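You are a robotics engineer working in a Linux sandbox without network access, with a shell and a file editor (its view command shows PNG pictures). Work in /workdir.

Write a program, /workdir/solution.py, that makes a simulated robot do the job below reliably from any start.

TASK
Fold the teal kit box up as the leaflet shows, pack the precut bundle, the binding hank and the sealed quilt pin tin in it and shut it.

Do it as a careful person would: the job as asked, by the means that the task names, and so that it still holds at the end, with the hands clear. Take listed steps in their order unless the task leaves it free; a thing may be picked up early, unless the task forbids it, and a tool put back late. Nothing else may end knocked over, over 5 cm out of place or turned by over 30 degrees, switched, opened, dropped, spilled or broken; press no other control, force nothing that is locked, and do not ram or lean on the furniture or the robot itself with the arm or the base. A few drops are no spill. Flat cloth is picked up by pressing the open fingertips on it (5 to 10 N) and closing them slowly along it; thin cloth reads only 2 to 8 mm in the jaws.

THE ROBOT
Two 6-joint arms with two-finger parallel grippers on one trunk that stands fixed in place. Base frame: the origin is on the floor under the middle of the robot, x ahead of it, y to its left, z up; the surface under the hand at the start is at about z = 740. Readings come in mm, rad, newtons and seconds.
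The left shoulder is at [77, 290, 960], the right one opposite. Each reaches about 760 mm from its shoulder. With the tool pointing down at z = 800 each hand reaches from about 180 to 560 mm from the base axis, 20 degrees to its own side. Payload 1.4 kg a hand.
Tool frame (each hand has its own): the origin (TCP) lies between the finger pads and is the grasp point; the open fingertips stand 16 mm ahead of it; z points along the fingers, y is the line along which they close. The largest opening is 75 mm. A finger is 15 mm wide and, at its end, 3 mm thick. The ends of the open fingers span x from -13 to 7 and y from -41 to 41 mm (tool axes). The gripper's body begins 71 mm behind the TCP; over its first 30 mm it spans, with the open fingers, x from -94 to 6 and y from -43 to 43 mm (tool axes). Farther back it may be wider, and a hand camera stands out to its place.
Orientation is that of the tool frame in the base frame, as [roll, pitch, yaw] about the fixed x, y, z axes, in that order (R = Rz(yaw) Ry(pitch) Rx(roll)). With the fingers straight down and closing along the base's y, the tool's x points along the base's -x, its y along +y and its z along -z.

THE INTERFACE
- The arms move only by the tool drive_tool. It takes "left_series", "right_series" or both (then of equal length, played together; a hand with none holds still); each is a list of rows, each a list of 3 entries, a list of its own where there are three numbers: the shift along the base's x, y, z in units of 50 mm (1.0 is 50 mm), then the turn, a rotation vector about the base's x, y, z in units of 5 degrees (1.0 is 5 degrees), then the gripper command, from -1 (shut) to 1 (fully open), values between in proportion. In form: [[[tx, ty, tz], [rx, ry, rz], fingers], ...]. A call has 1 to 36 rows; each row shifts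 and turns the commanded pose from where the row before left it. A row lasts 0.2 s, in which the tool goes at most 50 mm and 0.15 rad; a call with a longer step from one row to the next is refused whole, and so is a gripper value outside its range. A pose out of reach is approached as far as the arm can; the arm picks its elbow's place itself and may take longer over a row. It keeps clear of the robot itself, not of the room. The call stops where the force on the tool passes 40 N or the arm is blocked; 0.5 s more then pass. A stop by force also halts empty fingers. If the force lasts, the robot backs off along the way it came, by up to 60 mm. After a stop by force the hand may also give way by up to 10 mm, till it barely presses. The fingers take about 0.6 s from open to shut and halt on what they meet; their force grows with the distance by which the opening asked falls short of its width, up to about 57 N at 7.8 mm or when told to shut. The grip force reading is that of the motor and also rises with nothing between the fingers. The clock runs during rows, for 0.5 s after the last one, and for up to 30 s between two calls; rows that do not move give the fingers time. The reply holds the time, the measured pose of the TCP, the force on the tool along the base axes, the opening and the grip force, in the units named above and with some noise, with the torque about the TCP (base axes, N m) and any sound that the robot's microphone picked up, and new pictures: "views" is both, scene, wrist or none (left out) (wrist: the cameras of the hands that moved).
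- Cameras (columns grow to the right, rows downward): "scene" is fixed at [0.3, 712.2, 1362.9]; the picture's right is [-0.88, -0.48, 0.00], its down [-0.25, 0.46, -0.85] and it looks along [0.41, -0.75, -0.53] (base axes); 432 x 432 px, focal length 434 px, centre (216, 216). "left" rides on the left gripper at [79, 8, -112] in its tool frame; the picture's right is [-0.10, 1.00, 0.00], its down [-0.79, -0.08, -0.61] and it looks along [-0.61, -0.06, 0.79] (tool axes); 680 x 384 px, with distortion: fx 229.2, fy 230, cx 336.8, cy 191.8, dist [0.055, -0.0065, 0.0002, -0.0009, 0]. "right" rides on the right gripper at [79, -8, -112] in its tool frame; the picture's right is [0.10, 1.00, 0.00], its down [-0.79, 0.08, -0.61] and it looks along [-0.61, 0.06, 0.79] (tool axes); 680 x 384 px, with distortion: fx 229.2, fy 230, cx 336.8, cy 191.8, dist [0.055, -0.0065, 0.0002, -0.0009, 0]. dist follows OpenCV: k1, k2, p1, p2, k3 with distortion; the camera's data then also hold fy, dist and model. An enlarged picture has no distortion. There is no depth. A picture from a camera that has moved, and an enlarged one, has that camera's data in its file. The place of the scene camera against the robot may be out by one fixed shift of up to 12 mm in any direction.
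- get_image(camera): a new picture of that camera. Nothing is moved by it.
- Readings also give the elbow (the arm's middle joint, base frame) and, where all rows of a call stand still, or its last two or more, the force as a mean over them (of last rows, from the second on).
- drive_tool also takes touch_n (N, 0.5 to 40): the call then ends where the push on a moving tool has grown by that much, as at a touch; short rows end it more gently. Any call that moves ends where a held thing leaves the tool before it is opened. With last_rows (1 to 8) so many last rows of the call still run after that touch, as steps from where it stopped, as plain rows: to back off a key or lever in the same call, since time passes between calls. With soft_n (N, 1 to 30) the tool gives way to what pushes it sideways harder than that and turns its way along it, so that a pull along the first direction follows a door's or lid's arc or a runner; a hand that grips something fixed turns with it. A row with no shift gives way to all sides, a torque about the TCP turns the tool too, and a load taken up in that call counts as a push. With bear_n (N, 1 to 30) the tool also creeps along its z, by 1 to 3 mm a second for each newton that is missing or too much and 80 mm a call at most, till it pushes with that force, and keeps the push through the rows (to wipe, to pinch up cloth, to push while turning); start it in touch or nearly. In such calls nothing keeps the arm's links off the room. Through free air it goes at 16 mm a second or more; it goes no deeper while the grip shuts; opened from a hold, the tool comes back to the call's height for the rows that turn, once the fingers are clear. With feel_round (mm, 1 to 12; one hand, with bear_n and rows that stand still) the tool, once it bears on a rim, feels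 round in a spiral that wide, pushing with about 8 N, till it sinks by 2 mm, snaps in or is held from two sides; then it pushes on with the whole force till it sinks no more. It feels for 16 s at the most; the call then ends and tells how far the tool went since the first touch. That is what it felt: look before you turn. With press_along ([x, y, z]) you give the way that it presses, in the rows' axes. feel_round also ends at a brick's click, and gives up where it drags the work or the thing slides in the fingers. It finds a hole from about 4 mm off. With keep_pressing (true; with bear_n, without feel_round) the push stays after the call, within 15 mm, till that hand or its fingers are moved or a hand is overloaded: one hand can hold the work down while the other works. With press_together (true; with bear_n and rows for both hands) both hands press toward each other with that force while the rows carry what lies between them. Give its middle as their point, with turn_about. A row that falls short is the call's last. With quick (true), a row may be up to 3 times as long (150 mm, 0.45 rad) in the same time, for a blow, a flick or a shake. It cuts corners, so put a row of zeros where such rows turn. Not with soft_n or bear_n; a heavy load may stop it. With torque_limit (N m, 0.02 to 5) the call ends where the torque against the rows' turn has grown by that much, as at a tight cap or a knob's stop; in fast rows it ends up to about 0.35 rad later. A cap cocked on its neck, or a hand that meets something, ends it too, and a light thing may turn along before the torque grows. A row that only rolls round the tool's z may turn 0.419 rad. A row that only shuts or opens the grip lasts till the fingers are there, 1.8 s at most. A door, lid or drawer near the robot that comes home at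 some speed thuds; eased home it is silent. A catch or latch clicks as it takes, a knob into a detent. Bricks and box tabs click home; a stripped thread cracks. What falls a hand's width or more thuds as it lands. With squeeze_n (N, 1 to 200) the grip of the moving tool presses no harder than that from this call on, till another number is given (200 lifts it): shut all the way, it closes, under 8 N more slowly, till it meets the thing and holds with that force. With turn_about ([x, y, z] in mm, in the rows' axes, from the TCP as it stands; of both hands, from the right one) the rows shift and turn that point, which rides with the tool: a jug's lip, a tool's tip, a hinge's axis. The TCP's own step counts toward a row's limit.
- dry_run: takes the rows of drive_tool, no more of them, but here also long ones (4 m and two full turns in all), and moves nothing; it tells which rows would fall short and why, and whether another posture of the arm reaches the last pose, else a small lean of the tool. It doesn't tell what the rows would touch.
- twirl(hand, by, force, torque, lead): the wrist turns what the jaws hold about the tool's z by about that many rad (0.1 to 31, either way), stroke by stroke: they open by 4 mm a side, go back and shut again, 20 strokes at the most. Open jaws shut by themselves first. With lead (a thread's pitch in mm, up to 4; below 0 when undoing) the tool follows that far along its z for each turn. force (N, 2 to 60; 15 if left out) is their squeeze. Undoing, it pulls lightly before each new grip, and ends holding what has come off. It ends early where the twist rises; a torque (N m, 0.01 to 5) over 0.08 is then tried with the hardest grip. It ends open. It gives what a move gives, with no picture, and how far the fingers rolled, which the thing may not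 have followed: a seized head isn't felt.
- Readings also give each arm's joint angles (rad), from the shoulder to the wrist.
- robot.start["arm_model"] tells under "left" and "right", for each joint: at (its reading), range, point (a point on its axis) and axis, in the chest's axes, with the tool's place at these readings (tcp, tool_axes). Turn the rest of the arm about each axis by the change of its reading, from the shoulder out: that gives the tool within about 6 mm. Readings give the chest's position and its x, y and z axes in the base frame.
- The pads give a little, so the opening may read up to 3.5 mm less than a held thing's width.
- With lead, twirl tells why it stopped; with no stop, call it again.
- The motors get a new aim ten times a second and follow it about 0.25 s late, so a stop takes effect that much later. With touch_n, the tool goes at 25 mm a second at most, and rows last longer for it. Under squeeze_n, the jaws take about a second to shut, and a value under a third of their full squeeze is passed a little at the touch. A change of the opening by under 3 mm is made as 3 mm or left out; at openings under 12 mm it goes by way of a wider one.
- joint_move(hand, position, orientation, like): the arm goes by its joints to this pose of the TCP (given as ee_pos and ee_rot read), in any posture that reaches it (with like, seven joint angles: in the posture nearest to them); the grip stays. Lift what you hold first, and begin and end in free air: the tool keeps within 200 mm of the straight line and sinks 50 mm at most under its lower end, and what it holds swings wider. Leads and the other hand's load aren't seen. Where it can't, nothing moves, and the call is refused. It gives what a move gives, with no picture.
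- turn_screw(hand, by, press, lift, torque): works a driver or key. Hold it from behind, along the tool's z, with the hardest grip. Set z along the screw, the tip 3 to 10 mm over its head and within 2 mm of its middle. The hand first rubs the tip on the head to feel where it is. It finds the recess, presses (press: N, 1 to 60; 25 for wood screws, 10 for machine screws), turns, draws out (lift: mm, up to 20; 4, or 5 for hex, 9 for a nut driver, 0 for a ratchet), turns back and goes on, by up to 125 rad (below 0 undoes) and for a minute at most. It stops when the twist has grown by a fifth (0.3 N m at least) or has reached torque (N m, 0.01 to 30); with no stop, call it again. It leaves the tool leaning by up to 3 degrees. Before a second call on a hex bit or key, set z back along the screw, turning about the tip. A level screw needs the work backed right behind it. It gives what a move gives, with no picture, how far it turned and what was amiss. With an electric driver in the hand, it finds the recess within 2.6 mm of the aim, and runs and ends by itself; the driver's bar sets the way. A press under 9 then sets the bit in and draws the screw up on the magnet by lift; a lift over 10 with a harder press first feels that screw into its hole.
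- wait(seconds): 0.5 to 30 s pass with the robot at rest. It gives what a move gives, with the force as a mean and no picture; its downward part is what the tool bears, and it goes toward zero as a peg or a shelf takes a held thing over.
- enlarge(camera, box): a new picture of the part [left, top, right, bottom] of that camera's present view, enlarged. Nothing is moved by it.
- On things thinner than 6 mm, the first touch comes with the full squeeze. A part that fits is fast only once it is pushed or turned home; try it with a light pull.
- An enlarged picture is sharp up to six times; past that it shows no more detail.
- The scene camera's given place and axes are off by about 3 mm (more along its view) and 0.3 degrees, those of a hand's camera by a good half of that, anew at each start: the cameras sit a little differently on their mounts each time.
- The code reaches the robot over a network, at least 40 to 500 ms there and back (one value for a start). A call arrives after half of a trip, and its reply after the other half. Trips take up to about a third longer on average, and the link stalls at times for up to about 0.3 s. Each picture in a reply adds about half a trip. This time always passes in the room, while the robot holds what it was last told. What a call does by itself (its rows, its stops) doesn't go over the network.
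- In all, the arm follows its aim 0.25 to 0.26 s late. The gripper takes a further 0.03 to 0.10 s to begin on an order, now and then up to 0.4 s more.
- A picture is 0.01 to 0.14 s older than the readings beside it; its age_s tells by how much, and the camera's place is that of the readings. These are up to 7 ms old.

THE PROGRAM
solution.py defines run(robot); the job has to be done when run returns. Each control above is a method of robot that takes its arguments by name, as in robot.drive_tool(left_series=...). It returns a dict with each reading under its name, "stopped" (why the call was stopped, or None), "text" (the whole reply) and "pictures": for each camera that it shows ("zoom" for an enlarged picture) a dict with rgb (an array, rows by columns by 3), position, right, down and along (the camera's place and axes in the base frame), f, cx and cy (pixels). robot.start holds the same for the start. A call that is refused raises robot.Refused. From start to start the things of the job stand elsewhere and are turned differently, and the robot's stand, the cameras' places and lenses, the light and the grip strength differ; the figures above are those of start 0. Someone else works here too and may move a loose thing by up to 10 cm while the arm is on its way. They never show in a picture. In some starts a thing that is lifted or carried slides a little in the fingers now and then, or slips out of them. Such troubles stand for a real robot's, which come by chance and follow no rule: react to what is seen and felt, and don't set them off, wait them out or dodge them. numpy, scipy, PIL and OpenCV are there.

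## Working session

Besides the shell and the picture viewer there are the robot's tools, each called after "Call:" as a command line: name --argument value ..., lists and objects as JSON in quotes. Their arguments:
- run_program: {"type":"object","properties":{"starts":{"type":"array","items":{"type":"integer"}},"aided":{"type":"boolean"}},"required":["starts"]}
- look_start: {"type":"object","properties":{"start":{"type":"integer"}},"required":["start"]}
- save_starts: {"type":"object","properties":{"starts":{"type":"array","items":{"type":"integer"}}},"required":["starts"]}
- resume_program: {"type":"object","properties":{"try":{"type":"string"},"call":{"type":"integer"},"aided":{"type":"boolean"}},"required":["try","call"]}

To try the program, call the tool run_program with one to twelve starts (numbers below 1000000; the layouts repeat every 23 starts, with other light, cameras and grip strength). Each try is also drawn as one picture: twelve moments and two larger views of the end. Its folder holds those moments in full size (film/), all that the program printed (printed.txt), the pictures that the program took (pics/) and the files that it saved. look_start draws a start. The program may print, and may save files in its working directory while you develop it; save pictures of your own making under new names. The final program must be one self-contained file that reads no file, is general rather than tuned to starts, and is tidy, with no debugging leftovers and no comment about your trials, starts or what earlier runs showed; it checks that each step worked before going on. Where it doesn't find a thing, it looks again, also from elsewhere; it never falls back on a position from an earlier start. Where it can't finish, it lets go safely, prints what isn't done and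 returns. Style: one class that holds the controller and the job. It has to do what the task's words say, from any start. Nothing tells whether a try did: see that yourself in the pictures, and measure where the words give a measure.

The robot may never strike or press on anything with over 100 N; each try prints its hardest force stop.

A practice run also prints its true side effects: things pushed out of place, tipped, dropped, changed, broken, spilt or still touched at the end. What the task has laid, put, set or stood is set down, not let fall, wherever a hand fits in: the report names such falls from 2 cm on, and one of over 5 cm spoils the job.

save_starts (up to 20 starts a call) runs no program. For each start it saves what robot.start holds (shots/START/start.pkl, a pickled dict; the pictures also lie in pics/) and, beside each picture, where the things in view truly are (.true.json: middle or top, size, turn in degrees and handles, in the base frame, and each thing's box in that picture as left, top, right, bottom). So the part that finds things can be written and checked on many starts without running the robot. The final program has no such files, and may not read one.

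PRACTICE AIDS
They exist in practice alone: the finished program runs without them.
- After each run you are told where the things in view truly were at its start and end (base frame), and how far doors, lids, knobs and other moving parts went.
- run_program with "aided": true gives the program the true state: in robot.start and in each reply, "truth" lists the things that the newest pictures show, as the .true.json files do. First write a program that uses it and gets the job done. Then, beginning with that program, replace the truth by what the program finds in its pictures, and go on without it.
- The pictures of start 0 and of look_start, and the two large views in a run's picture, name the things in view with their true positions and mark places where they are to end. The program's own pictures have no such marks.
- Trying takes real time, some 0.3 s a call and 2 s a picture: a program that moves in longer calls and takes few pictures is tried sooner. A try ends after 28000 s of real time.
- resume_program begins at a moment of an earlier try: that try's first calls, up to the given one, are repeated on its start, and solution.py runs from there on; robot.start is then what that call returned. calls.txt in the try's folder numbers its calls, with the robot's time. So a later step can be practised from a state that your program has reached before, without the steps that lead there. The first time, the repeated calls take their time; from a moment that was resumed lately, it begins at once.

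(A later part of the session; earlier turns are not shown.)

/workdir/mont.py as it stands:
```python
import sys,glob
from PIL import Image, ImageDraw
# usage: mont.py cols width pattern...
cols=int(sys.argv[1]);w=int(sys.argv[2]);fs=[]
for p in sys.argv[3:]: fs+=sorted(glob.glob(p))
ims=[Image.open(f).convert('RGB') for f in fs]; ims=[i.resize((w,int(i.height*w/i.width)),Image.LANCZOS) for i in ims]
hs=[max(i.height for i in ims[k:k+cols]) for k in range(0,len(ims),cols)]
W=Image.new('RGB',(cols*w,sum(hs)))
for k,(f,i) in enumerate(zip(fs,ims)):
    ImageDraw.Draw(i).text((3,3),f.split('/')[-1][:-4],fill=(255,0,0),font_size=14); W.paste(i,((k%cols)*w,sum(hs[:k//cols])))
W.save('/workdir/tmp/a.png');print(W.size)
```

```bash
cd /workdir && cat src/d_fold.py src/chain.py
```

```text
    # ---------------------------------------------------------------- handling the card

    def hold(self, hand, point, axes, gap=0.0, force=14.0, brace=(0, 0)):
        """Pins the blank to the table with the fingertips, pushing partly along the fingers to spare the wrist."""
        push = force * (0.25 * axes[:, 2] * (1, 1, 0) - UP) + vec(*brace, 0)
        self.travel(hand, self.aim(vec(*point, 22), axes, gap))
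        self.move(40, **{hand: [self.aim(vec(*point, 5), axes, gap), self.aim(vec(*point, 3), axes, gap, -4 * UP),
                                self.aim(vec(*point, 3), axes, gap, push)]})

    def drag(self, shift, swing):
        """One stroke of both hands on the flat blank; it follows by some two thirds of the fingers' way."""
        middle = np.maximum(self.box[:2], (350, -np.inf))

        def at(hand, t, height=3.0, force=0.0, turned=1):
            arm = turn(2, np.radians((t - 0.5) * swing * turned)) @ vec(0, 100 * SIDE[hand], 0)
            tip = vec(*(middle + (t - 0.2) * shift), TABLE + height) + arm
            axes = turn(2, -SIDE[hand] * np.interp(tip[0], (290, 420), (0.8, 0))) @ self.steep(hand, tip, 28)
            return Aim(tip, axes, 0.0, -force * UP)

        for hand in SIDE:
            if np.linalg.norm(at(hand, 0, 50, turned=0).tip - self.aimed(hand).tip) > 70:
                self.travel(hand, at(hand, 0, 50, turned=0))
        ways = {hand: [at(hand, t, force=7) for t in np.linspace(0, 1, 4 + int(abs(swing) / 10))] for hand in SIDE}
        with suppress(Setback):
            self.move(120, free=True, **{hand: at(hand, 0, 22) for hand in SIDE})
            self.move(50, **{hand: [at(hand, 0, 5), way[0]] for hand, way in ways.items()})
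            self.move(70, **{hand: [b._replace(force=b.force + 2.5 * unit(b.tip - a.tip)) for a, b in zip(way, way[1:])]
                             for hand, way in ways.items()})
        slack = {hand: self.aimed(hand, self.tip(hand) - self.aimed(hand).tip, force=np.zeros(3)) for hand in SIDE}
        self.move(120, **{hand: [aim, aim._replace(tip=aim.tip + 25 * UP), at(hand, 0.9, 50, turned=0)] for hand, aim in slack.items()})

    def slide_blank(self, goal, within=(10, 10, 4)):
        for _ in range(20):
            shift, swing = goal[:2] - self.box[:2], wrap(goal[2] - self.box[2])
            if (np.abs([*shift, swing]) < within).all():
                return
            swing = np.clip(swing, -32, 32) * (0.3 if abs(shift[1]) > 60 else 1)
            jut = -(RIM[:, 1:3] @ turn(2, np.radians(self.box[2] + np.linspace(0, swing, 4)))[:, 0, :2].T).min()
            shift[0] = max(shift[0], max(135, self.table_edge - 120) + jut - self.box[0])
            way = np.linalg.norm(shift)
            shift *= 50 / max(way, 50)
            self.drag(shift * (1.25 + 4 / max(way, 8)), swing * (1.5 + 6 / max(abs(swing), 3)))
            self.box = self.box + (*shift, swing)
            self.look('left', 'right', box=(12, 12, 6))
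        raise Setback('the blank does not slide into place')

    def crease_force(self, name, angle, lever):
        """The force that holds a crease at an angle: card springs back by two fifths of its bend."""
        length = np.ptp(PANELS[name].outline @ PANELS[name].axis)
        return max(0.3, CREASE_STIFFNESS * length * min(angle - self.fold[name], 6.6 + 0.4 * angle) / lever)

    def arc(self, name, table, angles, inward=0.0, side='left'):
        """Aims that push a panel round its crease with shut fingers.

        The table's rows give, by angle: the place along the crease, the radius and the tool's heading, lean and roll
        (as for the left half of the box).
        """
        panel, table, way = PANELS[name], np.array(table, float), []
        parent, shift = self.panel_frames()[panel.parent]
        hinge, axis = vec(*panel.hinge, 1.5), vec(*panel.axis, 0)
        for angle in angles:
            _, along, radius, *tool = (np.interp(angle, table[:, 0], column) for column in table.T)
            outward, normal = np.array([np.cross(UP, axis), UP]) @ spin(axis * np.radians(angle)).T
            force = self.crease_force(name, angle, radius) * (normal - inward * outward)
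            place, axes = sided(side, along * np.abs(axis), leaning(*tool))
            way.append(self.aim(shift + parent @ (hinge + place + radius * outward), axes, 0.0, parent @ force))
        return way

    def get_under(self, hand, first, offset):
        """Slides the shut fingers along the table from an offset in the box frame to the first aim of a stroke."""
        offset, first = self.box_frame()[1] @ offset, first._replace(force=np.zeros(3))
        self.travel(hand, first._replace(tip=first.tip + 1.5 * offset + 25 * UP))
        self.move(50, free=True, **{hand: first._replace(tip=first.tip + offset + 2 * UP)})
        self.settle(hand)
        self.move(40, **{hand: first._replace(force=-unit(offset))})

    def go_back(self, hand, way):
        self.move(100, **{hand: [aim._replace(force=np.zeros(3)) for aim in way[::-1]]})

    # ---------------------------------------------------------------- the folds

    def raise_lid(self):
        """Rocks the flat blank over the table's edge, gets under the lid as it rises and bends it up a little."""
        self.slide_blank(vec(self.table_edge + 99, -25, -62), (8, 25, 6))
        spot, tool = vec(-70, -108, 3), leaning(242, np.interp(self.table_edge, (220, 310), (42, 0)), -100)
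        overhang = self.table_edge - self.aim(spot, tool).tip[0]
        way = self.arc('back', ((1, -58, 188, 12, 58, 90), (40, -58, 186, 8, 58, 90)), np.linspace(1, 34, 5), -0.1)
        self.approach('left', self.aim(vec(-105, 240, 8), leaning(12, 58, 90)))
        self.approach('right', self.aim(spot + 10 * UP, tool), 0)
        self.push_along('right', [self.aim(spot - 0.12 * overhang * UP, tool, 0.0, -1.5 * UP)], 4, 20, 1)
        self.note('rocked %.0f' % overhang, 'right')
        self.move(50, left=way[0]._replace(tip=way[0].tip + 2 * UP, force=np.zeros(3)))
        self.withdraw('right', (0, 0, 30))
        self.note('under', 'left')
        self.hold('right', (0, 15), leaning(112, 24), 60, 15)
        self.push_along('left', way[1:], within=4)
        self.note('bent', 'left')
        self.go_back('left', way[1:])
        self.withdraw('left', (-60, 10, 0))
        self.withdraw('right', (0, 0, 30))
        self.fold['back'] = 9
        self.inspect('left', doubts={'back': 5, 'lid': 4})

    def start_front_wall(self):
        self.withdraw('right', (0, 0, 20))
        self.hold('right', (-20, -78), leaning(95, 28), 70, 15)
        table = (125, -104, 236, -12, 60, 90), (179.5, -106, 238, 0, 60, 90)
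        way = [aim._replace(force=0.7 * UP) for aim in self.arc('front', table, np.linspace(179.5, 131, 8))]
        self.get_under('left', way[0], (-42, 8, 0))
        self.move(70, left=way[1:])
        self.note('tilted', 'left')
        self.go_back('left', way[1:])
        self.withdraw('left', (-60, 20, 0))
        self.withdraw('right', (0, 0, 20))
        self.fold['front'] = 12
        self.inspect('left', 'right', doubts={'front': 8, 'back': 5, 'lid': 5, 'left wing': 5})

    def start_back_wall(self):
        self.hold('right', (-20, 5), leaning(95, 28), 70, 15)
        table = (1, -106, 120, 0, 60, 90), (90, -98, 136, -18, 60, 90)
        way = self.arc('back', table, np.linspace(1, 86, 9), -0.2)
        self.get_under('left', way[0], (-42, 8, 0))
        self.push_along('left', way[1:], within=8)
        self.note('part', 'left')
        self.go_back('left', way[3:])
        self.withdraw('left', (-60, 20, 0))
        self.fold['back'] = 32
        self.inspect('left', doubts={'back': 8, 'lid': 8, 'left wing': 8})
        self.withdraw('right', (0, 0, 20))

    def finish_back_wall(self, angle=172):
        self.hold('right', (-80, -27), leaning(92, 54, 89), force=9.5)
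        self.look('left', box=(3, 3, 2))
        table = ((10, -84, 64, -20, 60, 90), (50, -76, 58, -25, 60, 90), (90, -70, 52, -25, 52, 90),
                 (120, -62, 52, -35, 36, 88), (150, -55, 52, -45, 20, 85))
        way = self.arc('back', table, np.linspace(self.fold['back'] - 14, angle - 5, 15), 0.1)
        self.get_under('left', way[0], (-50, 25, 0))
        self.push_along('left', way[1:-2])
        self.push_along('left', [aim._replace(force=1.5 * aim.force) for aim in way[-2:]], most=10)
        self.note('over', 'left')
        self.go_back('left', way[4:])
        self.withdraw('left', (-50, 30, 20))
        self.fold.update({'back': 92, 'lid': -4, 'left back ear': -35, 'right back ear': -35})
        self.inspect('left', doubts={'back': 12, 'lid': 8, 'left wing': 8, 'left back ear': 12, 'right back ear': 12})
        self.withdraw('right', (0, 0, 20))

    def fold_front_wall(self, angle=155):
        self.park('right')
        self.hold('left', (-28, 14), leaning(13, 28, -15), force=22, brace=(0, -2.5))
        self.inspect('right', doubts={'front': 8}, box=(3, 3, 2))
        table = (0, 28, 48, 85, 59, -72), (150, 28, 50, 103, 59, -90)
        way = self.arc('front', table, np.linspace(3, angle - 5, 13), 0.1)
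        self.get_under('right', way[0], (-3, -24, 0))
        self.note('under', 'right')
        self.push_along('right', way[1:])
        self.note('over', 'right')
        self.go_back('right', way[4:])
        self.withdraw('right', (0, -30, 20))
        self.fold.update({'front': 84, 'left front ear': -9, 'right front ear': -9})
        self.inspect('right', doubts={'front': 30})
        self.withdraw('left', (0, 0, 20))

    def front_grip(self, hand, angle=None, force=0.0):
        """The aim of a hand that pinches the front wall on its own side."""
        angle = self.fold['front'] if angle is None else angle
        point = self.on_panel('front', vec(-45, -91, 1.5), {'front': angle})[0]
        return self.aim(*sided(hand, point, turn(0, np.radians(90 - angle)) @ leaning(0, 44)), 0.0,
                        force * vec(0.15 * SIDE[hand], 0, -1))

    def take_box(self, hand):
        self.approach(hand, self.front_grip(hand)._replace(gap=34.0), 70)
        width = self.grip(hand, 0.0)
        self.log('width', width)

    def let_go_box(self, hand):
        self.move(40, **{hand: self.front_grip(hand)})
        self.grip(hand, 26.0)
        self.back_out(hand, 50)

    def shift_box(self, hand, goal):
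        """Slides the box to a pose by its front wall."""
        start, way = self.box.copy(), []
        change = vec(*(goal[:2] - start[:2]), wrap(goal[2] - start[2]))
        for t in np.linspace(0, 1, 3 + int(abs(change[2]) / 12)):
            self.box = start + t * change
            aim = self.front_grip(hand)
            way.append(aim._replace(tip=aim.tip + 2 * UP))
        self.move(70, **{hand: way + [self.front_grip(hand)]})

    def tip_box(self, hand, degrees):
        """The aim at which a hand that pinches the front wall has tipped the box toward its own side."""
        pivot = self.aim(vec(-(98 if self.fold[f'{hand} inner'] > 45 else 219) * SIDE[hand], 0, 0), DOWN).tip
        swing, level = spin(self.box_frame()[1][:, 1] * -np.radians(degrees) * SIDE[hand]), self.front_grip(hand)
        return level._replace(tip=pivot + swing @ (level.tip - pivot), axes=swing @ level.axes, force=0.4 * UP)

    def fold_ear(self, side, wall, angle=170):
        name = f'{side} {wall} ear'
        table = {'back': ((-72, 88, 62, 20, 49, 55), (-25, 88, 43, 18, 48, 75), (150, 88, 43, 38, 54, 103)),
                 'front': ((-35, -88, 43, 25, 48, 8), (150, -88, 43, 1, 50, 8))}[wall]
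        way = self.arc(name, table, np.linspace(self.fold[name] - {'back': 32, 'front': 24}[wall], angle - 6, 13), 0.1, side)
        self.approach(side, way[0])
        self.push_along(side, way[1:], most=4)
        self.note('over', side)
        self.go_back(side, way[6:])
        self.back_out(side)
        self.fold[name] = 88

    def right_back_wall(self, side):
        table = (40, -84, 42, 6, 59, 90), (90, -84, 42, 0, 59, 90)
        way = self.arc('back', table, np.linspace(self.fold['back'] - 28, 86, 4), 0.1, side)
        self.approach(side, way[0], 45)
        self.push_along(side, [aim._replace(force=1.5 * unit(aim.force)) for aim in way[1:]], most=1.5)
        self.note('upright', side)
        self.go_back(side, way[1:])
        self.back_out(side, 45)
        self.note('free', side)

    def rolling(self, side, rows):
        """Aims for rolling a side wall; a row has the leading fingertip's place, the tool's tilt and pitch, the gap and the force."""
        way = []
        for x, y, z, tilt, pitch, gap, fx, fz in rows:
            tilted = turn(1, -np.radians(tilt))
            point, axes = sided(side, vec(x, y, z) - tilted[:, 0] * gap / 2, tilted @ leaning(90, pitch))
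            way.append(self.aim(point, axes, gap, (fx * SIDE[side], 0, fz)))
        return way

    def raise_side(self, side):
        holder, way = OTHER[side], self.rolling(side, (
            (-202, 3, 6, 50, 30, 0, 0.1, 0.3), (-203, 3, 25, 50, 30, 0, 0.2, 1), (-194, 3, 50, 50, 30, 0, 0.5, 1),
            (-174, 3, 74, 50, 30, 20, 0.9, 0.8), (-149, 3, 92, 50, 32, 50, 1.2, 0.6), (-124, 3, 101, 50, 34, 72, 1.5, 0.3),
            (-102, 3, 103, 50, 36, 72, 1.8, 0)))
        self.move(40, **{holder: self.tip_box(holder, 7)})
        self.get_under(side, way[0], (-30 * SIDE[side], 0, 0))
        self.move(40, **{holder: [self.front_grip(holder), self.front_grip(holder, 86, 15)]})
        self.note('down', side)
        self.push_along(side, way[1:], most=2, within=4)
        self.move(40, **{holder: self.front_grip(holder, 90, 15)})
        self.note('up', side)

    def roll_side(self, side):
        self.push_along(side, self.rolling(side, (
            (-89, 3, 104, 50, 40, 72, 2.5, -0.5), (-77, 3, 101, 50, 40, 72, 2.5, -1.2), (-66, 3, 94, 50, 40, 72, 2.5, -2.5),
            (-55, 6, 79, 42, 41, 63, 1.5, -3), (-50, 10, 62, 30, 43, 59, 1, -3.5))), most=3, within=4)
        for aim in self.rolling(side, (
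                (-53, 14, 44, 18, 45, 51, 1, -3.5), (-61, 17, 29, 5, 47, 42, 1, -2.5), (-72, 18, 20, -5, 48, 31, 0.5, -0.5))):
            with suppress(Setback):
                self.move(40, **{side: aim})
        self.note('low', side)
        for squeeze in (30, 35, 40, 40):
            with suppress(Setback):
                self.move(15, squeeze_n=squeeze, **{side: self.rolling(side, [(-93, 18, 24, 2, 48, 0, 0, 2.5)] * 2)})
            width = self.grip(side, 0.0, squeeze)
            self.note('pinch', side)
            self.log('width', width, self.grip(side, 0.0, 5), self.reading[side + '_grip_force'])
            if width < 11:
                break
        self.press_side(side)

    def press_side(self, side):
        """Presses on the rolled wall with the palm until its tabs are home, first pinching it lightly and then not."""
        for gap, forces in ((0.0, (6, 12, 18, 24)), (30.0, (8, 16))):
            if gap:
                self.move(40, **{side: self.aimed(side, self.tip(side) - self.aimed(side).tip, force=np.zeros(3))})
                self.grip(side, gap)
            heard = self.clicks
            for force in forces:
                aim, = self.rolling(side, [(-94.5, 18, 21 - 0.7 * force, 0, 48, 0, 0, 0)])
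                with suppress(Setback):
                    self.move(20, **{side: aim._replace(gap=gap, force=force * self.box_frame()[1] @ (0, 0.3, -1))})
                self.note('press %s' % self.reading[side + '_contact_force'], side)
                if self.clicks > heard + 1:
                    break
        self.move(40, **{side: self.aimed(side, self.tip(side) - self.aimed(side).tip, force=np.zeros(3))})
        self.back_out(side, 65)
        self.fold.update({f'{side} {panel}': 90 for panel in ('outer', 'top', 'inner', 'front ear', 'back ear')}, front=89, back=89)
import traceback
def steps(d):
    def cal():
        d.table_edge=None; d.find_blank([d.view(c,p) for c,p in d.robot.start['pictures'].items()])
        for h in SIDE: d.park(h)
        views=d.see('left','right','scene'); d.find_blank(views)
        d.box=d.fit(views[2:],{},(10,10,4),0.1)[0]
        d.calibrate(); views=d.look('left','right'); d.find_table_edge(views); print('edge',d.table_edge)
    def turned():
        d.park('right'); d.take_box('left'); d.shift_box('left',vec(450,0,-90)); d.move(left=d.front_grip('left',None,12)); d.note('shifted','left')
        d.inspect('right',box=(5,5,3),doubts={'back':8,'lid':5,'right back ear':12,'right front ear':12})
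    def ears(h):
        d.fold_ear(h,'back'); d.fold_ear(h,'front'); d.inspect(h,box=(3,3,2),doubts={'back':10,'lid':5,h+' back ear':12,h+' front ear':12})
    def side(h):
        if d.fold['back']<88: d.right_back_wall(h); d.fold['back']=91
        d.raise_side(h); d.roll_side(h); d.note('end')
    def swap(h,**ds):
        d.let_go_box(OTHER[h]); d.park(OTHER[h]); d.inspect(h,box=(5,5,3),doubts={'lid':5}|ds); d.take_box(h); d.move(40,**{h:d.front_grip(h,88,15)})
    def wing1():
        d.shift_box('right',vec(428,0,-90)); d.move(40,right=d.front_grip('right',88,15)); d.inspect('left',box=(4,4,2),doubts={'lid':5,'left wing':10}); d.fold_wing('left')
    def look_lid(): d.inspect('right',box=(3,3,2),doubts={'lid':6,'tuck':10})
    return dict(cal=cal,lid=d.raise_lid,pose=lambda:d.slide_blank(vec(456,-25,-30)),front0=d.start_front_wall,back0=d.start_back_wall,back=d.finish_back_wall,front=d.fold_front_wall,
        turned=turned,rears=lambda:ears('right'),rside=lambda:side('right'),swap=lambda:(swap('right'),d.inspect('left',box=(3,3,2),doubts={'left back ear':12,'left front ear':12})),lears=lambda:ears('left'),lside=lambda:side('left'),
        lwing=wing1,swap2=lambda:swap('left'),rwing=lambda:d.fold_wing('right'),tuck=lambda:(d.bend_tuck(),look_lid()),shut=lambda:(d.shut_lid(),d.inspect('left','right',doubts={'lid':10})))
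def chain(d,first,last='shut'):
    S=steps(d); names=list(S); done=[]
    try:
        for n in names[names.index(first):names.index(last)+1]:
            print('=====',n); S[n](); d.mark(n); done.append(f'{n}@{d.calls}')
    except Exception as e:
        print(traceback.format_exc()); builtins.print('FAILED in',n,repr(e)[:200])
        if getattr(d,'DRY',0): raise
    builtins.print(*done)
```

```bash
cd /workdir && cat src/dev.py mk.sh lg.sh && cat tmp/plan.py tmp/p14.py
```

```text
import pickle, base64, time
from PIL import Image
np.set_printoptions(precision=1, suppress=True, linewidth=200)
TRUE={'front wall':'front','back wall':'back','lid':'lid','tuck flap':'tuck'}
for s_ in SIDE:
    for a_,b_ in (('front ear','front ear'),('back ear','back ear'),('outer wall','outer'),('wall top','top'),('inner wall','inner'),('lid wing','wing')): TRUE[f'{s_} {a_}']=f'{s_} {b_}'
import builtins
def print(*a,**k):
    with open('log.txt','a') as f: builtins.print(*a,file=f,**k)
    if LOUD: builtins.print(*a,**k)
LOUD=True
class Dev(KitBoxPacker):
    def __init__(s,robot):
        s.adrift=set(SIDE); s.gripping=set(); s.clicks=0; s.offset=None; s.table_edge=330; s.calls=0; s.n=0; s.T={}; s.tfold={}; s.tbox=None; s.scene_cam=None
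        if STATE:
            s.robot=robot; s.reading=robot.start; s.__dict__.update(pickle.loads(base64.b64decode(STATE)))
        else:
            KitBoxPacker.__init__(s,robot); s.tfold=dict(s.fold); s.scene_cam={k:v for k,v in robot.start['pictures']['scene'].items() if k!='rgb'}
        s.take(robot.start)
    def log(s,*a): print(*a)
    def take(s,r):
        if r.get('truth') and r.get('pictures'): s.fresh={TRUE.get(t['name'].replace('teal kit box ','')) for t in r['truth']}|getattr(s,'fresh',set())
        elif not r.get('pictures'): s.fresh=set()
        for t in r.get('truth') or []:
            n=t['name'].replace('teal kit box ',''); s.T[n]=t
            if n in TRUE: s.tfold[TRUE[n]]=t['now']
            if n=='teal kit box': s.tbox=vec(*t['centre'][:2],t['yaw'])
    def call(s,tool,**a):
        r=KitBoxPacker.call(s,tool,**a); s.calls+=1; s.take(r)
        extra=[l for l in r['text'].split('\n') if l and not l.startswith(('left_','right_','left joints','right joints','chest','clock','truth','stops so far'))]
        if extra and tool in('drive_tool','wait'): print('  >>',extra)
        if 'click' in r['text']: print('  CLICK',r['text'].count('click'))
        for cam,p in (r.get('pictures') or {}).items():
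            s.n+=1; Image.fromarray(p['rgb']).save(f'p{s.n:03d}_{cam}.png')
            pickle.dump({'pic':p,'cam':cam,'q':{h:s.joints(h) for h in SIDE},'reading':{k:v for k,v in s.reading.items() if k not in('pictures','truth')},'bias':dict(s.bias),'lead':{h:v.copy() for h,v in s.lead.items()},'mounts':s.mounts,'gap':dict(s.gap),'box':s.box,'fold':dict(s.fold),'tbox':s.tbox,'tfold':dict(s.tfold),'T':dict(s.T),'seen':[t['name'] for t in r.get('truth') or []]},open(f'p{s.n:03d}_{cam}.pkl','wb'))
        return r
    def mark(s,name):
        st={k:v for k,v in s.__dict__.items() if k not in('robot','reading')}
        open(f'state_{name}.txt','w').write(base64.b64encode(pickle.dumps(st)).decode()); print('MARK',name,s.calls,'t=%.0f'%s.reading['clock'])
    def show(s,h,tag=''):
        a=s.aimed(h); B=s.box_frame()[1]; print(f"{tag} {h[0]} p={s.in_box(s.tip(h))} err={(s.tip(h)-a.tip)@B} F={a.force@B} w={s.reading[h+'_gripper_width']}")
    def trace(s,h,a,extra,off):
        B=s.box_frame()[1]; o=OTHER[h]
        if TRACE: print('   ',s.in_box(a.tip).round(),'e',(s.tip(h)-a.tip)@B,'F%.1f+%.1f'%(np.linalg.norm(a.force),extra),(off@B).round(),s.in_box(s.tip(o)).round())
    def angles(s,tag=''):
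        print(tag,s.tbox,s.T['teal kit box'].get('tilt') or '',' '.join(f"{abbr(n)}={v:.0f}{'' if n in s.fresh else '?'}" for n,v in s.tfold.items() if abs(v-SHOWN.get(n,0))>.7)); SHOWN.update({n:v for n,v in s.tfold.items() if abs(v-SHOWN.get(n,0))>.7})
    def zoom(s,p=(0,20,50),size=380,tag=None):
        c=s.scene_cam; d=s.aim(vec(*p),DOWN).tip-c['position']; u=216+c['f']*vec(d@c['right'],d@c['down'])/(d@c['along']); k=int(size/2*c['f']/np.linalg.norm(d)); u=np.clip(u,k,432-k).astype(int)
        s.call('enlarge',camera='scene',box=[int(u[0]-k),int(u[1]-k),int(u[0]+k),int(u[1]+k)])
        if tag: s.angles(tag)
class Aided(Dev):
    def look(s,*cams,**k):
        v=KitBoxPacker.look(s,*cams,**k); ds=k.get('doubts') or {}
        print('look',s.box,s.tbox is not None and s.box-s.tbox,' '.join(f"{abbr(n)}={s.fold[n]:.0f}/{s.tfold[n]:.0f}" for n in s.fold if n in ds or abs(s.fold[n]-s.tfold[n])>5))
        if not ds and not any(s.fold.values()) and s.tbox is not None: e=s.box-s.tbox; e[2]=wrap(e[2]); s.offset=e if s.offset is None else .6*s.offset+.4*e
        if CHEAT:
            for n in s.fold:
                if abs(s.fold[n]-s.tfold[n])>CHEAT and n in s.fresh: s.fold[n]=s.tfold[n]
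        return v
    def inspect(s,*hands,**k):
        if getattr(s,'DRY',0): return
        v=KitBoxPacker.inspect(s,*hands,**k)
        if not ORACLE: return v
        s.call('get_image',camera='scene'); s.fold.update({n:a for n,a in s.tfold.items() if n in s.fresh}); off=vec(5,-1,0) if s.offset is None else s.offset
        if np.abs(s.box-s.tbox-off).max()>3.5: s.box=s.tbox+off
        s.angles('oracle'); return v
    def note(s,tag,hand=None):
        if hand: s.show(hand,tag)
        if ZOOM: s.zoom(tag='   ' if hand else tag)
def abbr(n): return ''.join(w[0] for w in n.split()) if ' ' in n else n
SHOWN={}; ORACLE=True; ZOOM=True; CHEAT=0; TRACE=True
#!/bin/bash
# mk.sh exp.py [statefile]
cd /workdir
{ cat src/[a-d]_*.py; if [ -n "$2" ]; then echo "STATE='$(cat $2)'"; else echo "STATE=None"; fi; cat src/dev.py src/chain.py $1; } > solution.py && python3 -m py_compile solution.py
#!/bin/bash
# lg.sh rundir first last [-t]
awk -v a="===== $2" -v b="MARK $3 " 'index($0,a)==1&&length($0)==length(a){p=1} p{print} p&&index($0,b)==1{exit}' /workdir/runs/$1/log.txt | { if [ "$4" = -t ]; then cat; else grep -v '^    \[.*\] e '; fi; } | grep -v '^resync\|^       [lr]\|^  seen\|^MARK\|^  File\|^    ~\|^Trace' | sed 's/  */ /g;s/\[ /[/g;s/\. / /g;s/\.\]/]/g' | cut -c1-${W:-150}
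exec(open('/workdir/tmp/off.py').read())
from scipy.spatial import ConvexHull
_g=open('/workdir/src/geo.py').read(); exec(_g[_g.index('def boxv'):_g.index('_H={}')])
d=fresh(); _L={}
def hull(g):
    g=round(g/5)*5
    if g not in _L: _L[g]=np.concatenate([surf(v,6 if i in(0,2) else 14) for i,v in enumerate(pieces(g))])
    return _L[g]
EDG={n:(p.outline,np.array([unit(e)[::-1]*(1,-1) for e in np.roll(p.outline,-1,0)-p.outline])) for n,p in PANELS.items()}
for n,p in PANELS.items():
    H=ConvexHull(p.outline); EDG[n]=H.equations
_F={}
def frames(f):
    k=tuple(sorted(f.items()))
    if k not in _F: d.fold={n:0. for n in d.fold}; _F[k]=d.panel_frames(f)
    return _F[k]
def cardist(f,P,skip=()):
    out=[]
    for n,(R,t) in frames(f).items():
        if n in skip: out.append(np.full(len(P),999.)); continue
        Q=(P-t)@R; e=(Q[:,:2]@EDG[n][:,:2].T+EDG[n][:,2]).max(1); out.append(np.hypot(np.maximum(e,0),np.maximum(np.abs(Q[:,2]-1.5)-1.5,0)))
    out=np.array(out); return out.min(0),out.argmin(0)
NAMES=list(PANELS)
def evalu(box,f,hands,skip=()):
    d.box=np.array(box,float); out=[]; qs={}
    for h,p,R,g in hands:
        a=d.aim(vec(*p),R,g); q=d.inverse(h,a.tip,a.axes); qs[h]=q
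        H=hull(g); H=H[-H[:,2]>14]; P=H@R.T+p; c,w=cardist(f,P,skip); sc=np.maximum(1,60/-H[:,2]); i=(c*sc).argmin()
        r=dict(room=d.joint_room(q),card=(c*sc)[i]-1.0*(c<1).sum(),who=(NAMES[w[i]],H[i].round().tolist()),table=((P[:,2]-1)*sc).min(),arm=99)
        if q is not None:
            C,rad=d.spheres(h,q[None],g); k=rad>=35; c,w=cardist(f,d.in_box(C[0][k])); r['arm']=min((c-rad[k]).min(),d.clearances(h,q[None],g)[0,1][rad>=30].min()+8); _F.pop((),0)
        out.append(r)
    gap=99
    if len(hands)==2 and all(q is not None for q in qs.values()):
        (A,ra),(B,rb)=[d.spheres(h,qs[h][None],g) for h,p,R,g in hands]; gap=(np.linalg.norm(A[0][:,None]-B[0],axis=-1)-ra[:,None]-rb).min()
    return out,gap
def near(box): return [np.add(box,e) for e in((15,-12,5),(15,12,-5),(-15,0,0))]
def score(box,states,skip=()):
    v=[]
    for f,*hands in states:
        rs,gap=evalu(box,f,hands,skip); v.append((gap-22)/14)
        for r in rs: v+=[r['room']/.2,r['card']/12,r['table']/6,r['arm']/15]
        for b in near(box):
            d.box=b
            for h,p,R,g in hands: a=d.aim(vec(*p),R,g); v.append(d.joint_room(d.inverse(h,a.tip,a.axes))/.15)
    v=np.array(v); return -np.log(np.exp(-4*np.clip(v,-30,2)).sum())/4
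def rep(box,states,skip=()):
    for f,*hands in states:
        rs,gap=evalu(box,f,hands,skip); print(' | '.join(f"{h[0][0]} {np.round(h[1])} m={r['room']:.2f} c={r['card']:.0f} {r['who'][0]}{np.int_(r['who'][1])} t={min(99,r['table']):.0f} a={min(99,r['arm']):.0f}" for h,r in zip(hands,rs)),f'gap={gap:.0f}' if gap!=99 else '')
def search(fn,x0,sd,n=12,pop=24,seed=0,lo=None,hi=None):
    rng=np.random.default_rng(seed); m=np.array(x0,float); sd=np.array(sd,float); best=(fn(m),m)
    for i in range(n):
        X=m+sd*rng.standard_normal((pop,len(m))); X[0]=best[1]
        if lo is not None: X=np.clip(X,lo,hi)
        s=np.array([fn(x) for x in X]); k=np.argsort(-s)[:pop//4]
        if s[k[0]]>best[0]: best=(s[k[0]],X[k[0]])
        sd=.6*sd+.4*np.sqrt(((X[k]-m)**2).mean(0)); m=X[k].mean(0)
    return best
def best(box,make,starts,sd,skip=(),bonus=lambda x:0,**kw):
    R=[search(lambda x:score(box,make(x),skip)+bonus(x),x0,sd,**kw) for x0 in starts]
    for s,x in R: print('score %.2f'%s,np.round(x).astype(int).tolist())
    x=max(R,key=lambda r:r[0])[1]; rep(box,make(x),skip); return x
def on(f,n,x,y,z=1.5): R,t=frames(f)[n]; return R@vec(x,y,z)+t
def lerp(a,b,t): return np.asarray(a,float)*(1-t)+np.asarray(b,float)*t
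def draw(f,hands,az=-60,el=30,size=420,span=620):
    a,e=np.radians([az,el]); view=vec(np.cos(e)*np.cos(a),np.cos(e)*np.sin(a),np.sin(e)); rt=vec(-np.sin(a),np.cos(a),0); up=np.cross(view,rt); tri=[]
    def add(v,col):
        H=ConvexHull(v)
        for t,eq in zip(v[H.simplices],H.equations):
            if eq[:3]@view>0: tri.append((t,np.array(col)*(.45+.55*abs(eq[:3]@unit(view+vec(0,0,.8)+.5*rt)))))
    for n,(R,t) in frames(f).items(): add(np.array([[x,y,z] for x,y in PANELS[n].outline for z in(0,3)])@R.T+t,(40,190,190))
    for h,p,R,g in hands:
        for v in pieces(g): add(v@R.T+p,(230,120,90) if h=='left' else (130,130,240))
    img=np.full((size,size,3),235,np.uint8); Zb=np.full((size,size),-1e9); yy,xx=np.mgrid[:size,:size]
    for t,col in tri:
        t=t-vec(0,20,60); u=np.c_[t@rt,-t@up]*size/span+size/2; m=np.zeros((size,size),np.uint8); cv2.fillConvexPoly(m,np.round(u*16).astype('i4'),1,shift=4)
        try: c=np.linalg.solve(np.c_[u,np.ones(3)],t@view)
        except Exception: continue
        k=m>0; z=np.clip(c[0]*xx[k]+c[1]*yy[k]+c[2],(t@view).min(),(t@view).max()); ok=z>Zb[k]; Zb[yy[k][ok],xx[k][ok]]=z[ok]; img[yy[k][ok],xx[k][ok]]=col
    return img
def strength(box,h,p,R,f=None):
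    d.box=np.array(box,float); a=d.aim(vec(*p),R,0,(0.25*R[:,2]*(1,1,0)-UP) if f is None else f); q=d.inverse(h,a.tip,a.axes)
    if q is None: return 0
    return 1/(np.abs(d.jacobian(h,q)@a.force/JOINT_STIFFNESS)/(MOST_WIND-JOINT_LAG)).max()
exec(open('/workdir/tmp/plan.py').read())
for yaw,cy in ((-90,-10),(-75,-10),(-75,-40)):
  for edge in (222,342):
    fr=turn(2,np.radians(yaw))[:2,:2]; press=vec(-40,-105)
    box=(edge-38-(fr@press)[0],cy,yaw); print(np.round(box), 'min x',min((p.outline@fr.T)[:,0].min() for p in PANELS.values())+box[0])
    def arc(a): return ('left',vec(-106,59+120*np.cos(np.radians(a)),1.5+120*np.sin(np.radians(a))),leaning(10,58,90),0)
    u=('left',vec(-150,185,4),leaning(10,58,90),0)
    for R in (leaning(90-yaw+0,10,0),leaning(80-yaw,15,0),leaning(100-yaw,20,0)):
        rep(box,[({},('right',vec(*press,3),R,0),u)]); d.box=np.array(box); a=d.aim(vec(*press,3),R); q=d.inverse('right',a.tip,a.axes)
        if q is not None: C,r=d.spheres('right',q[None],0); print('     platform',(np.maximum(C[0,:,0]-170,C[0,:,2]-900)-r)[r!=44].min().round())
    R=leaning(60-yaw,25,0)
    rep(box,[({'back':a},('right',vec(0,15,3),R,60),arc(a)) for a in (1,40)]); print(strength(box,'right',vec(0,15,3),R))
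```

```bash
cd /workdir && W=110 ./lg.sh 076_start7 lid pose | head -50; cat src/c_see.py
```

```text
===== lid
look [348.7 -28.2 -61.4] [4.7 -0.2 -0.4] 
look [337 -24.7 -62.1] [6 0.3 -0.1] 
rocked 23 r p=[-69.7 -108.7 0.5] err=[1.5 0.7 0.3] F=[0 0 -2.9] w=0.0
 [326 -25 -63] 16 front=-2 lo=1
under l p=[-58.4 248.2 6.8] err=[-0.4 1.2 0 ] F=[0 0 0] w=0.0
 [331 -30 -64] 2 front=-0
bent l p=[-59.8 211.1 103.4] err=[-2.6 -3.3 -2.8] F=[-0 -1.9 3.6] w=0.0
 [333 -30 -65] front=1 back=30 lid=11
look [337.9 -30.4 -65.5] [4.9 -0.4 -0.5] back=8/10 lid=3/0
oracle [333 -30 -65] back=10 lid=0
===== pose
look [342.3 -24.9 -60.6] [2.3 1.1 0.4] back=10/4
look [356.7 -19.3 -54.7] [2.7 1.7 0.3] back=10/4
look [352.8 -25.4 -52.3] [-1.2 -5.4 2.7] back=10/4
 >> ['stopped in row 4 (right hand): the force on the tool passed its limit at 40 N (the readings are from aft
look [357.5 -19.5 -53.9] [3.5 1.5 1.1] back=10/3
look [359.6 -26.7 -52 ] [4.6 -7.7 2 ] back=10/4
look [364.4 -16.6 -52.4] [6.4 -0.6 -0.4] back=10/4
look [370.8 -25.6 -48.4] [5.8 -8.6 1.6] back=10/4
look [414.2 -8.8 -37.3] [4.2 0.2 -0.3] back=10/3
look [449.1 -19.1 -31.3] [3.1 0.9 -0.3] back=10/4

    # ---------------------------------------------------------------- seeing the card

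    def mount(self, hand):
        """The place and axes of a hand's camera from its fingertips, as the robot gives them."""
        picture = (self.robot.start.get('pictures') or {}).get(hand) or self.call('get_image', camera=hand)['pictures'][hand]
        tool = Rotation.from_euler('xyz', self.reading[hand + '_ee_rot']).as_matrix()
        axes = np.column_stack([picture[key] for key in ('right', 'down', 'along')])
        return (np.array(picture['position']) - self.reading[hand + '_ee_pos']) @ tool - TIP, tool.T @ axes

    def camera_pose(self, hand, q, bias=None):
        bias = self.bias[hand] if bias is None else bias
        tip, tool = self.forward(hand, q, bias)
        return tip + tool @ (self.mounts[hand][0] + bias[10:13]), tool @ spin(bias[13:]) @ self.mounts[hand][1]

    def see(self, *cameras):
        views = []
        for camera in cameras:
            for _ in range(4):
                before = [self.joints(hand) for hand in SIDE if hand == camera]
                picture = self.call('get_image', camera=camera)['pictures'][camera]
                if not before or np.abs(self.joints(camera) - before[0]).max() < 0.0025:
                    break
                self.call('wait', seconds=0.5)
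            views.append(self.view(camera, picture))
        return views

    def view(self, camera, picture):
        """A picture without distortion, with how teal each pixel is and which ones the arms hide."""
        rgb, focal, centre = picture['rgb'], picture['f'], vec(picture['cx'], picture['cy']) - 0.5
        hidden = np.zeros(rgb.shape[:2], np.uint8)
        if picture.get('dist') is not None:
            ideal = np.array([[focal, 0, centre[0]], [0, focal, centre[1]], [0, 0, 1]])
            lens = ideal + np.diag([0, picture['fy'] - focal, 0])
            rgb, inside = (cv2.undistort(image, lens, np.array(picture['dist'], float), None, ideal) for image in (rgb, hidden + 9))
            hidden = cv2.dilate((inside < 9).astype(np.uint8), np.ones((5, 5)))
        if camera in SIDE:
            place, axes = self.camera_pose(camera, self.joints(camera))
        else:
            place, axes = np.array(picture['position']), np.column_stack([picture[key] for key in ('right', 'down', 'along')])
        red, green, blue = np.moveaxis(cv2.GaussianBlur(rgb.astype(np.float32), (0, 0), 0.6), -1, 0)
        teal = (np.minimum(green, 1.15 * blue) - red) / (green + 25)
        view = View(camera, rgb, teal, hidden, place, axes, focal, centre)
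        hidden[self.arms_in(view, {hand: self.joints(hand) for hand in SIDE}) & (teal < 0.2)] = 1
        return view

    def arms_in(self, view, postures):
        arms = np.zeros(view.teal.shape, np.uint8)
        for hand, q in postures.items():
            centres, radii = self.spheres(hand, q[None], self.gap[hand])
            for pixel, depth, radius in zip(*project(view, centres[0]), radii + (6 if hand == view.camera else 14)):
                if depth > 1.3 * radius and np.abs(pixel).max() < 3000:
                    cv2.circle(arms, tuple(pixel.astype(int).tolist()), int(view.focal * radius / depth), 1, -1)
        return arms > 0

    def placed_panels(self, box, folds):
        """Rotations and shifts, stacked, that take the flat panels to their places in the base frame."""
        origin, frame = self.box_frame(box)
        axes, shifts = map(np.array, zip(*self.panel_frames(folds).values()))
        return frame @ axes, origin + shifts @ frame.T

    @staticmethod
    def faces_seen(view, axes, shifts):
        """For each panel the height in the flat blank of the face that is turned to the camera."""
        return 3.0 * (np.einsum('ij,ij->i', view.place - shifts, axes[..., 2]) > 1.5)

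    def silhouette(self, view, axes, shifts, scale=1):
        mask = np.zeros([size // scale for size in view.teal.shape], np.uint8)
        for panel, turned, shift, face in zip(PANELS.values(), axes, shifts, self.faces_seen(view, axes, shifts)):
            corners = panel.outline @ turned[:, :2].T + shift + face * turned[:, 2]
            depth = (corners - view.place) @ view.axes[:, 2] - 15
            if depth.min() < 0:
                cut = [[a] * bool(da > 0) + [a + (b - a) * da / (da - db)] * bool(da * db < 0)
                       for a, b, da, db in zip(corners, np.roll(corners, -1, 0), depth, np.roll(depth, -1) + 1e-9)]
                corners = np.array(sum(cut, []))
            if len(corners):
                pixels = (project(view, corners)[0] + 0.5) / scale - 0.5
                cv2.fillPoly(mask, [np.round(pixels * 8).astype(np.int32)], 1, shift=3)
        return mask

    def match_rim(self, view, axes, shifts, span):
        """Finds the teal's edge within span pixels of the model's silhouette.

        Gives the panel and flat point of each match, its pixel and the edge's normal there.
        """
        panel = RIM[:, 0].astype(int)
        flat = np.column_stack([RIM[:, 1:3], self.faces_seen(view, axes, shifts)[panel]])
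        steps = flat, flat + RIM[:, [4, 3, 3]] * (-1, 1, 0), flat + RIM[:, [3, 4, 4]] * (1, 1, 0)
        (pixel, depth), (ahead, _), (beyond, _) = (
            project(view, np.einsum('nij,nj->ni', axes[panel], points) + shifts[panel]) for points in steps)
        normal = (ahead - pixel)[:, ::-1] * (1, -1)
        normal *= (np.sign(((beyond - pixel) * normal).sum(1)) / (np.linalg.norm(normal, axis=1) + 1e-9))[:, None]

        def across(image, offsets, outside=0):
            return sample(image, pixel[:, None] + normal[:, None] * offsets[:, None], outside)

        covered = across(self.silhouette(view, axes, shifts), vec(2, 3.5, 5)).any(1)
        offsets = np.arange(-span - 1, span + 1.1, 0.25)
        profile = across(view.teal, offsets, np.nan)
        drop = np.nan_to_num(profile[:, :-8] - profile[:, 8:]) * (across(view.hidden, offsets[4:-4], 1) == 0)
        best = np.argmax(drop * np.exp(-0.5 * (offsets[4:-4] / span) ** 2), 1)
        good = (depth > 30) & ~covered & (drop[np.arange(len(best)), best] > 0.11) & (across(view.hidden, vec(-2, 2), 1) == 0).all(1)
        return panel[good], flat[good], (pixel + normal * offsets[4:-4][best, None])[good], normal[good]

    def fit(self, views, doubts, box_doubt=(8, 8, 3), camera_doubt=2.5, spans=(12, 7, 4, 3)):
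        """Fits the box's pose, the creases named in doubts and the cameras' poses to the teal's edges.

        Doubts are in mm and degrees. Gives the pose, the creases, the views as corrected and the misfits.
        """
        camera_doubts = np.repeat([camera_doubt, camera_doubt / 300], 3)
        scale = np.concatenate([box_doubt, list(doubts.values())] + [camera_doubts] * len(views))
        first = 3 + len(doubts)

        def unpack(x):
            x = x * scale
            return (self.box + x[:3], {name: self.fold[name] + change for name, change in zip(doubts, x[3:])},
                    [nudged(view, change) for view, change in zip(views, x[first:].reshape(-1, 6))])

        def misfits(x):
            box, folds, cameras = unpack(x)
            axes, shifts = self.placed_panels(box, folds)
            return np.concatenate([
                ((project(view, np.einsum('nij,nj->ni', axes[panel], flat) + shifts[panel])[0] - pixel) * normal).sum(1)
                for view, (panel, flat, pixel, normal) in zip(cameras, matches)])

        x = np.zeros(len(scale))
        for span in spans:
            box, folds, cameras = unpack(x)
            matches = [self.match_rim(view, *self.placed_panels(box, folds), span) for view in cameras]
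            here = misfits(x)
            slopes = np.column_stack([(misfits(x + 1e-3 * step) - here) / 1e-3 for step in np.eye(len(x))])
            change = np.zeros(len(x))
            for width in span * vec(1, 0.5, 0.25, 0.17, 0.17):
                weighted = slopes.T / (1 + ((here + slopes @ change) / width) ** 2) / (0.5 * span) ** 2
                change = -np.linalg.solve(weighted @ slopes + np.eye(len(x)), weighted @ here + x)
            x = x + change
        spread = np.sqrt(np.diag(np.linalg.inv(weighted @ slopes + np.eye(len(x))))) * scale
        return *unpack(x), misfits(x), spread

    @staticmethod
    def evidence(view):
        """For each pixel: 1 where it shows the card, -1 where it does not and 0 where that is unknown."""
        return np.clip((view.teal - 0.17) / 0.06, -1, 1) * (view.hidden == 0)

    def search(self, views, doubts, box_doubt):
        """Tries out poses and creases, one at a time, for the silhouette that covers the teal best."""
        shrunk = [cv2.resize(self.evidence(view), None, fx=0.25, fy=0.25, interpolation=cv2.INTER_AREA) for view in views]
        start, scale = np.r_[self.box, [self.fold[name] for name in doubts]], np.r_[box_doubt, list(doubts.values())]

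        def cover(x):
            placed = self.placed_panels(x[:3], dict(zip(doubts, x[3:])))
            return sum((self.silhouette(view, *placed, 4) * image).sum() for view, image in zip(views, shrunk)) \
                - 2 * (((x - start) / scale) ** 2).sum()

        x = start
        for share in (3, 2, 1, 0.5):
            for step in np.diag(scale)[np.argsort(-np.r_[0, 0, 0, scale[3:]], kind='stable')]:
                count = 1 + 2 * int(max(3, share * step.sum() / 4))
                x = max((x + t * step for t in np.linspace(-share, share, count)), key=cover)
        self.box = x[:3]
        self.fold.update(zip(doubts, x[3:]))

    def find_blank(self, views):
        """Slides and turns the flat blank's shape over the teal as it lies on the table."""
        cell, half = 5, 60
        grid = np.stack(np.meshgrid(np.arange(-30, 1000, cell), np.arange(-650, 650, cell), TABLE + 3.0), -1)[:, :, 0]
        teal = 0
        for view in views:
            pixel, depth = project(view, grid)
            teal = teal + sample(self.evidence(view), pixel) * (depth > 30)
        found = []
        for yaw in range(-180, 180, 4):
            shape = np.zeros((2 * half + 1,) * 2, np.float32)
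            for panel in PANELS.values():
                cv2.fillPoly(shape, [np.round(panel.outline @ turn(2, np.radians(yaw))[:2, :2].T / cell + half).astype(np.int32)], 1)
            _, score, _, (column, row) = cv2.minMaxLoc(cv2.matchTemplate(teal.astype(np.float32), shape, cv2.TM_CCORR))
            found.append((score / shape.sum(), *grid[row + half, column + half, :2], yaw))
        if max(found)[0] < 0.3:
            raise Setback('the blank is not to be seen')
        self.box = np.array(max(found)[1:])

    def find_table_edge(self, views):
        """The table's front edge runs along y; it is where the pictures change most from one x to the next."""
        xs, change = np.arange(190.0, 390), 0
        grid = np.stack(np.meshgrid(xs, np.arange(-380.0, 500, 8), TABLE), -1)[:, :, 0]
        for view in views:
            pixel, depth = project(view, grid)
            plain = (sample(view.hidden, pixel, 1) == 0) & (depth > 30) & (sample(view.teal, pixel) < 0.15)
            shade = np.log(sample(view.rgb, pixel) + 12.0)
            steps = np.minimum(np.linalg.norm(shade[:, 6:] - shade[:, :-6], axis=-1), 1.5)
            change = change + (steps * (plain[:, 6:] & plain[:, :-6])).sum(0)
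        self.table_edge = xs[3 + np.argmax(change)]

    def survey_poses(self, hand, count):
        """Postures of an arm, as unlike as may be, in which its camera sees the blank from near by."""
        middle, options = self.aim(vec(0, 50, 0), DOWN).tip, []
        for _ in range(4000):
            tip = self.random.uniform((280, -100, 815), (590, 240, 890)) * (1, SIDE[hand], 1)
            axes = turn(2, self.random.uniform(-1.3, 1.3)) @ self.natural(hand, tip, *self.random.uniform((0, -100), (58, 100)))
            sight = unit(middle - tip - axes @ self.mounts[hand][0])
            if sight @ axes @ self.mounts[hand][1] @ unit((0, -0.2, 1)) > 0.88 and sight[2] < -0.55:
                q = self.inverse(hand, tip, axes)
                if self.joint_room(q) > 0.12 and self.clearances(hand, q[None], 0).min() > 35:
                    options.append(q)
        poses = sorted(options, key=lambda q: self.camera_pose(hand, q)[1][2, 2])[:1]
        while 0 < len(poses) < count:
            poses.append(max(options, key=lambda q: min(np.linalg.norm((q - p) * (3, 3, 3, 1.5, 1.5, 1)) for p in poses)))
        return poses[:1] + sorted(poses[1:], key=lambda q: q[5])

    def calibrate(self):
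        """Learns how each arm's true pose differs from its readings, from pictures of the flat blank."""
        guess, sightings = self.box.copy(), {hand: [] for hand in SIDE}
        scale = np.r_[7, 7, 1, BIAS_DOUBT, BIAS_DOUBT]

        def misfits(x):
            origin, frame = self.box_frame(guess + x[:3] * scale[:3])
            rows = [np.zeros((0, 6))]
            for hand, bias in zip(SIDE, (x * scale)[3:].reshape(2, -1)):
                if sightings[hand]:
                    q, places, axes = map(np.array, zip(*sightings[hand]))
                    place, turned = self.camera_pose(hand, q, bias)
                    swing = twist(frame @ axes, turned)
                    rows.append(np.hstack([origin + places @ frame.T - place + np.cross(swing, 150 * turned[..., 2]), 200 * swing]))
            return np.concatenate(rows)

        x = np.zeros(len(scale))
        for hand in SIDE:
            for q in self.survey_poses(hand, 11):
                self.travel(hand, Aim(*self.forward(hand, q), 0.0, np.zeros(3)))
                views = self.see(hand)
                self.search(views, {}, (15, 15, 4))
                _, _, (view,), errors, spread = self.fit(views, {}, (0.01,) * 3, 25, (20, 14, 10, 7, 4, 3, 3))
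                if (np.abs(errors) < 1).sum() > max(90, 0.75 * len(errors)):
                    sightings[hand].append((self.joints(hand), self.in_box(view.place), self.box_frame()[1].T @ view.axes))
                    x = least_squares(lambda x: np.r_[misfits(x).ravel(), x], x, loss='soft_l1', f_scale=1.5, max_nfev=8).x
                    self.bias = dict(zip(SIDE, (x * scale)[3:].reshape(2, -1)))
                self.box = guess + x[:3] * scale[:3]
            self.park(hand)
        errors = np.linalg.norm(misfits(x), axis=1)
        self.log('calibrated', [len(s) for s in sightings.values()], np.sort(errors), self.box, self.bias)
        if min(map(len, sightings.values())) < 6 or np.percentile(errors, 80) > 5:
            raise Setback('the pictures of the blank do not agree')

    def viewpoints(self, hand, point, count):
        """Postures of an arm, picked at random, in which its camera has a point in view ahead of the fingers."""
        options = []
        for _ in range(150 * count):
            heading, dip, roll, far = self.random.uniform((-180, 42, -110, 230), (180, 88, 110, 400))
            sight = leaning(heading, 90 - dip, roll)
            axes = sight @ turn(1, np.radians(18))
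            q = self.inverse(hand, point - far * sight[:, 2] - axes @ self.mounts[hand][0], axes)
            if self.joint_room(q) > 0.12 and self.clearances(hand, q[None], self.gap[hand]).min() > 50:
                options.append(q)
            if len(options) == count:
                break
        return options

    def take_stand(self, hand, doubts, box_doubt, earlier):
        """Moves a hand to where its picture will tell most about the box, beyond what earlier views tell."""
        placed = self.placed_panels(self.box, {})
        middles = [axes[:, :2] @ panel.outline.mean(0) + shift
                   for (name, panel), axes, shift in zip(PANELS.items(), *placed) if name == 'base' or name in doubts]

        def imagined(q):
            view = View(hand, None, np.zeros((340, 620)), None, *self.camera_pose(hand, q), 229, vec(310, 170))
            return view._replace(teal=self.silhouette(view, *placed).astype(np.float32),
                                 hidden=self.arms_in(view, self.target | {hand: q}).astype(np.uint8))

        def cost(q):
            spread = self.fit(earlier + [imagined(q)], doubts, box_doubt, 1.5, (4,))[-1]
            return np.log(spread ** 2 + 1).sum() + np.linalg.norm((q - self.target[hand]) * LEVER) / 800

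        for q in sorted(self.viewpoints(hand, np.mean(middles, 0), 24), key=cost)[:3]:
            with suppress(Setback):
                self.travel(hand, Aim(*self.forward(hand, q), self.gap[hand], np.zeros(3)))
                return [imagined(q)]
        return []

    def inspect(self, *hands, box=(8, 8, 4), doubts=None):
        """Looks at the box with free hands, from well chosen places."""
        earlier = []
        for hand in hands:
            earlier += self.take_stand(hand, doubts or {}, box, earlier)
        return self.look(*hands, box=box, doubts=doubts)

    def look(self, *cameras, box=(6, 6, 2), doubts=None):
        """Brings the pose of the box and its creases up to date; doubts says how far off they may be."""
        views, doubts = self.see(*cameras), doubts or {}
        self.search(views, {name: doubt for name, doubt in doubts.items() if doubt > 4}, box)
        self.box, folds, views, errors, spread = self.fit(views, doubts, box, 1.5, (8, 5, 3, 3))
        self.fold.update(folds)
        self.log('  seen', len(errors), (np.abs(errors) < 1).mean().round(2), spread[:3 + len(doubts)])
        return views
```

```bash
cd /workdir && sed -n 96,152p runs/076_start7/calls.txt | cut -c1-170 | grep -v get_image | head -30; ls runs/076_start7/*.png | sed -n 48,70p | xargs -n1 basename | tr '\n' ' '; grep -n "stopped in row 4" runs/076_start7/log.txt | cut -c1-400
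```

```text
97 201.9 s drive_tool
98 205.5 s drive_tool
99 208.7 s drive_tool
100 210.1 s drive_tool
101 211.6 s drive_tool
102 215.6 s drive_tool
103 218.8 s drive_tool
106 222.1 s drive_tool
107 223.5 s drive_tool
108 227.6 s drive_tool
109 230.7 s drive_tool
112 233.8 s drive_tool
113 235.2 s drive_tool
114 238.9 s drive_tool
115 241.9 s drive_tool
118 245.0 s drive_tool
119 246.3 s drive_tool
120 249.2 s drive_tool
123 252.7 s drive_tool
124 254.1 s drive_tool
125 257.7 s drive_tool
126 260.8 s drive_tool
129 263.6 s drive_tool
130 265.0 s drive_tool
131 268.2 s drive_tool
132 271.3 s drive_tool
135 274.3 s drive_tool
136 275.7 s drive_tool
137 278.9 s drive_tool
138 281.8 s drive_tool
p047_left.png p048_right.png p049_left.png p050_right.png p051_left.png p052_right.png p053_left.png p054_right.png p055_zoom.png p056_left.png p057_right.png p058_scene.png p059_zoom.png p060_left.png p061_scene.png p062_left.png p063_zoom.png p064_left.png p065_scene.png p066_right.png p067_scene.png 38:  >> ['stopped in row 4 (right hand): the force on the tool passed its limit at 40 N (the readings are from after the stop); the commanded pose is now the measured one']
```

```bash
cd /workdir && python3 mont.py 2 600 runs/076_start7/p04[3-4]_*.png runs/076_start7/p049_left.png runs/076_start7/p050_right.png
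```

```text
(1200, 676)
```

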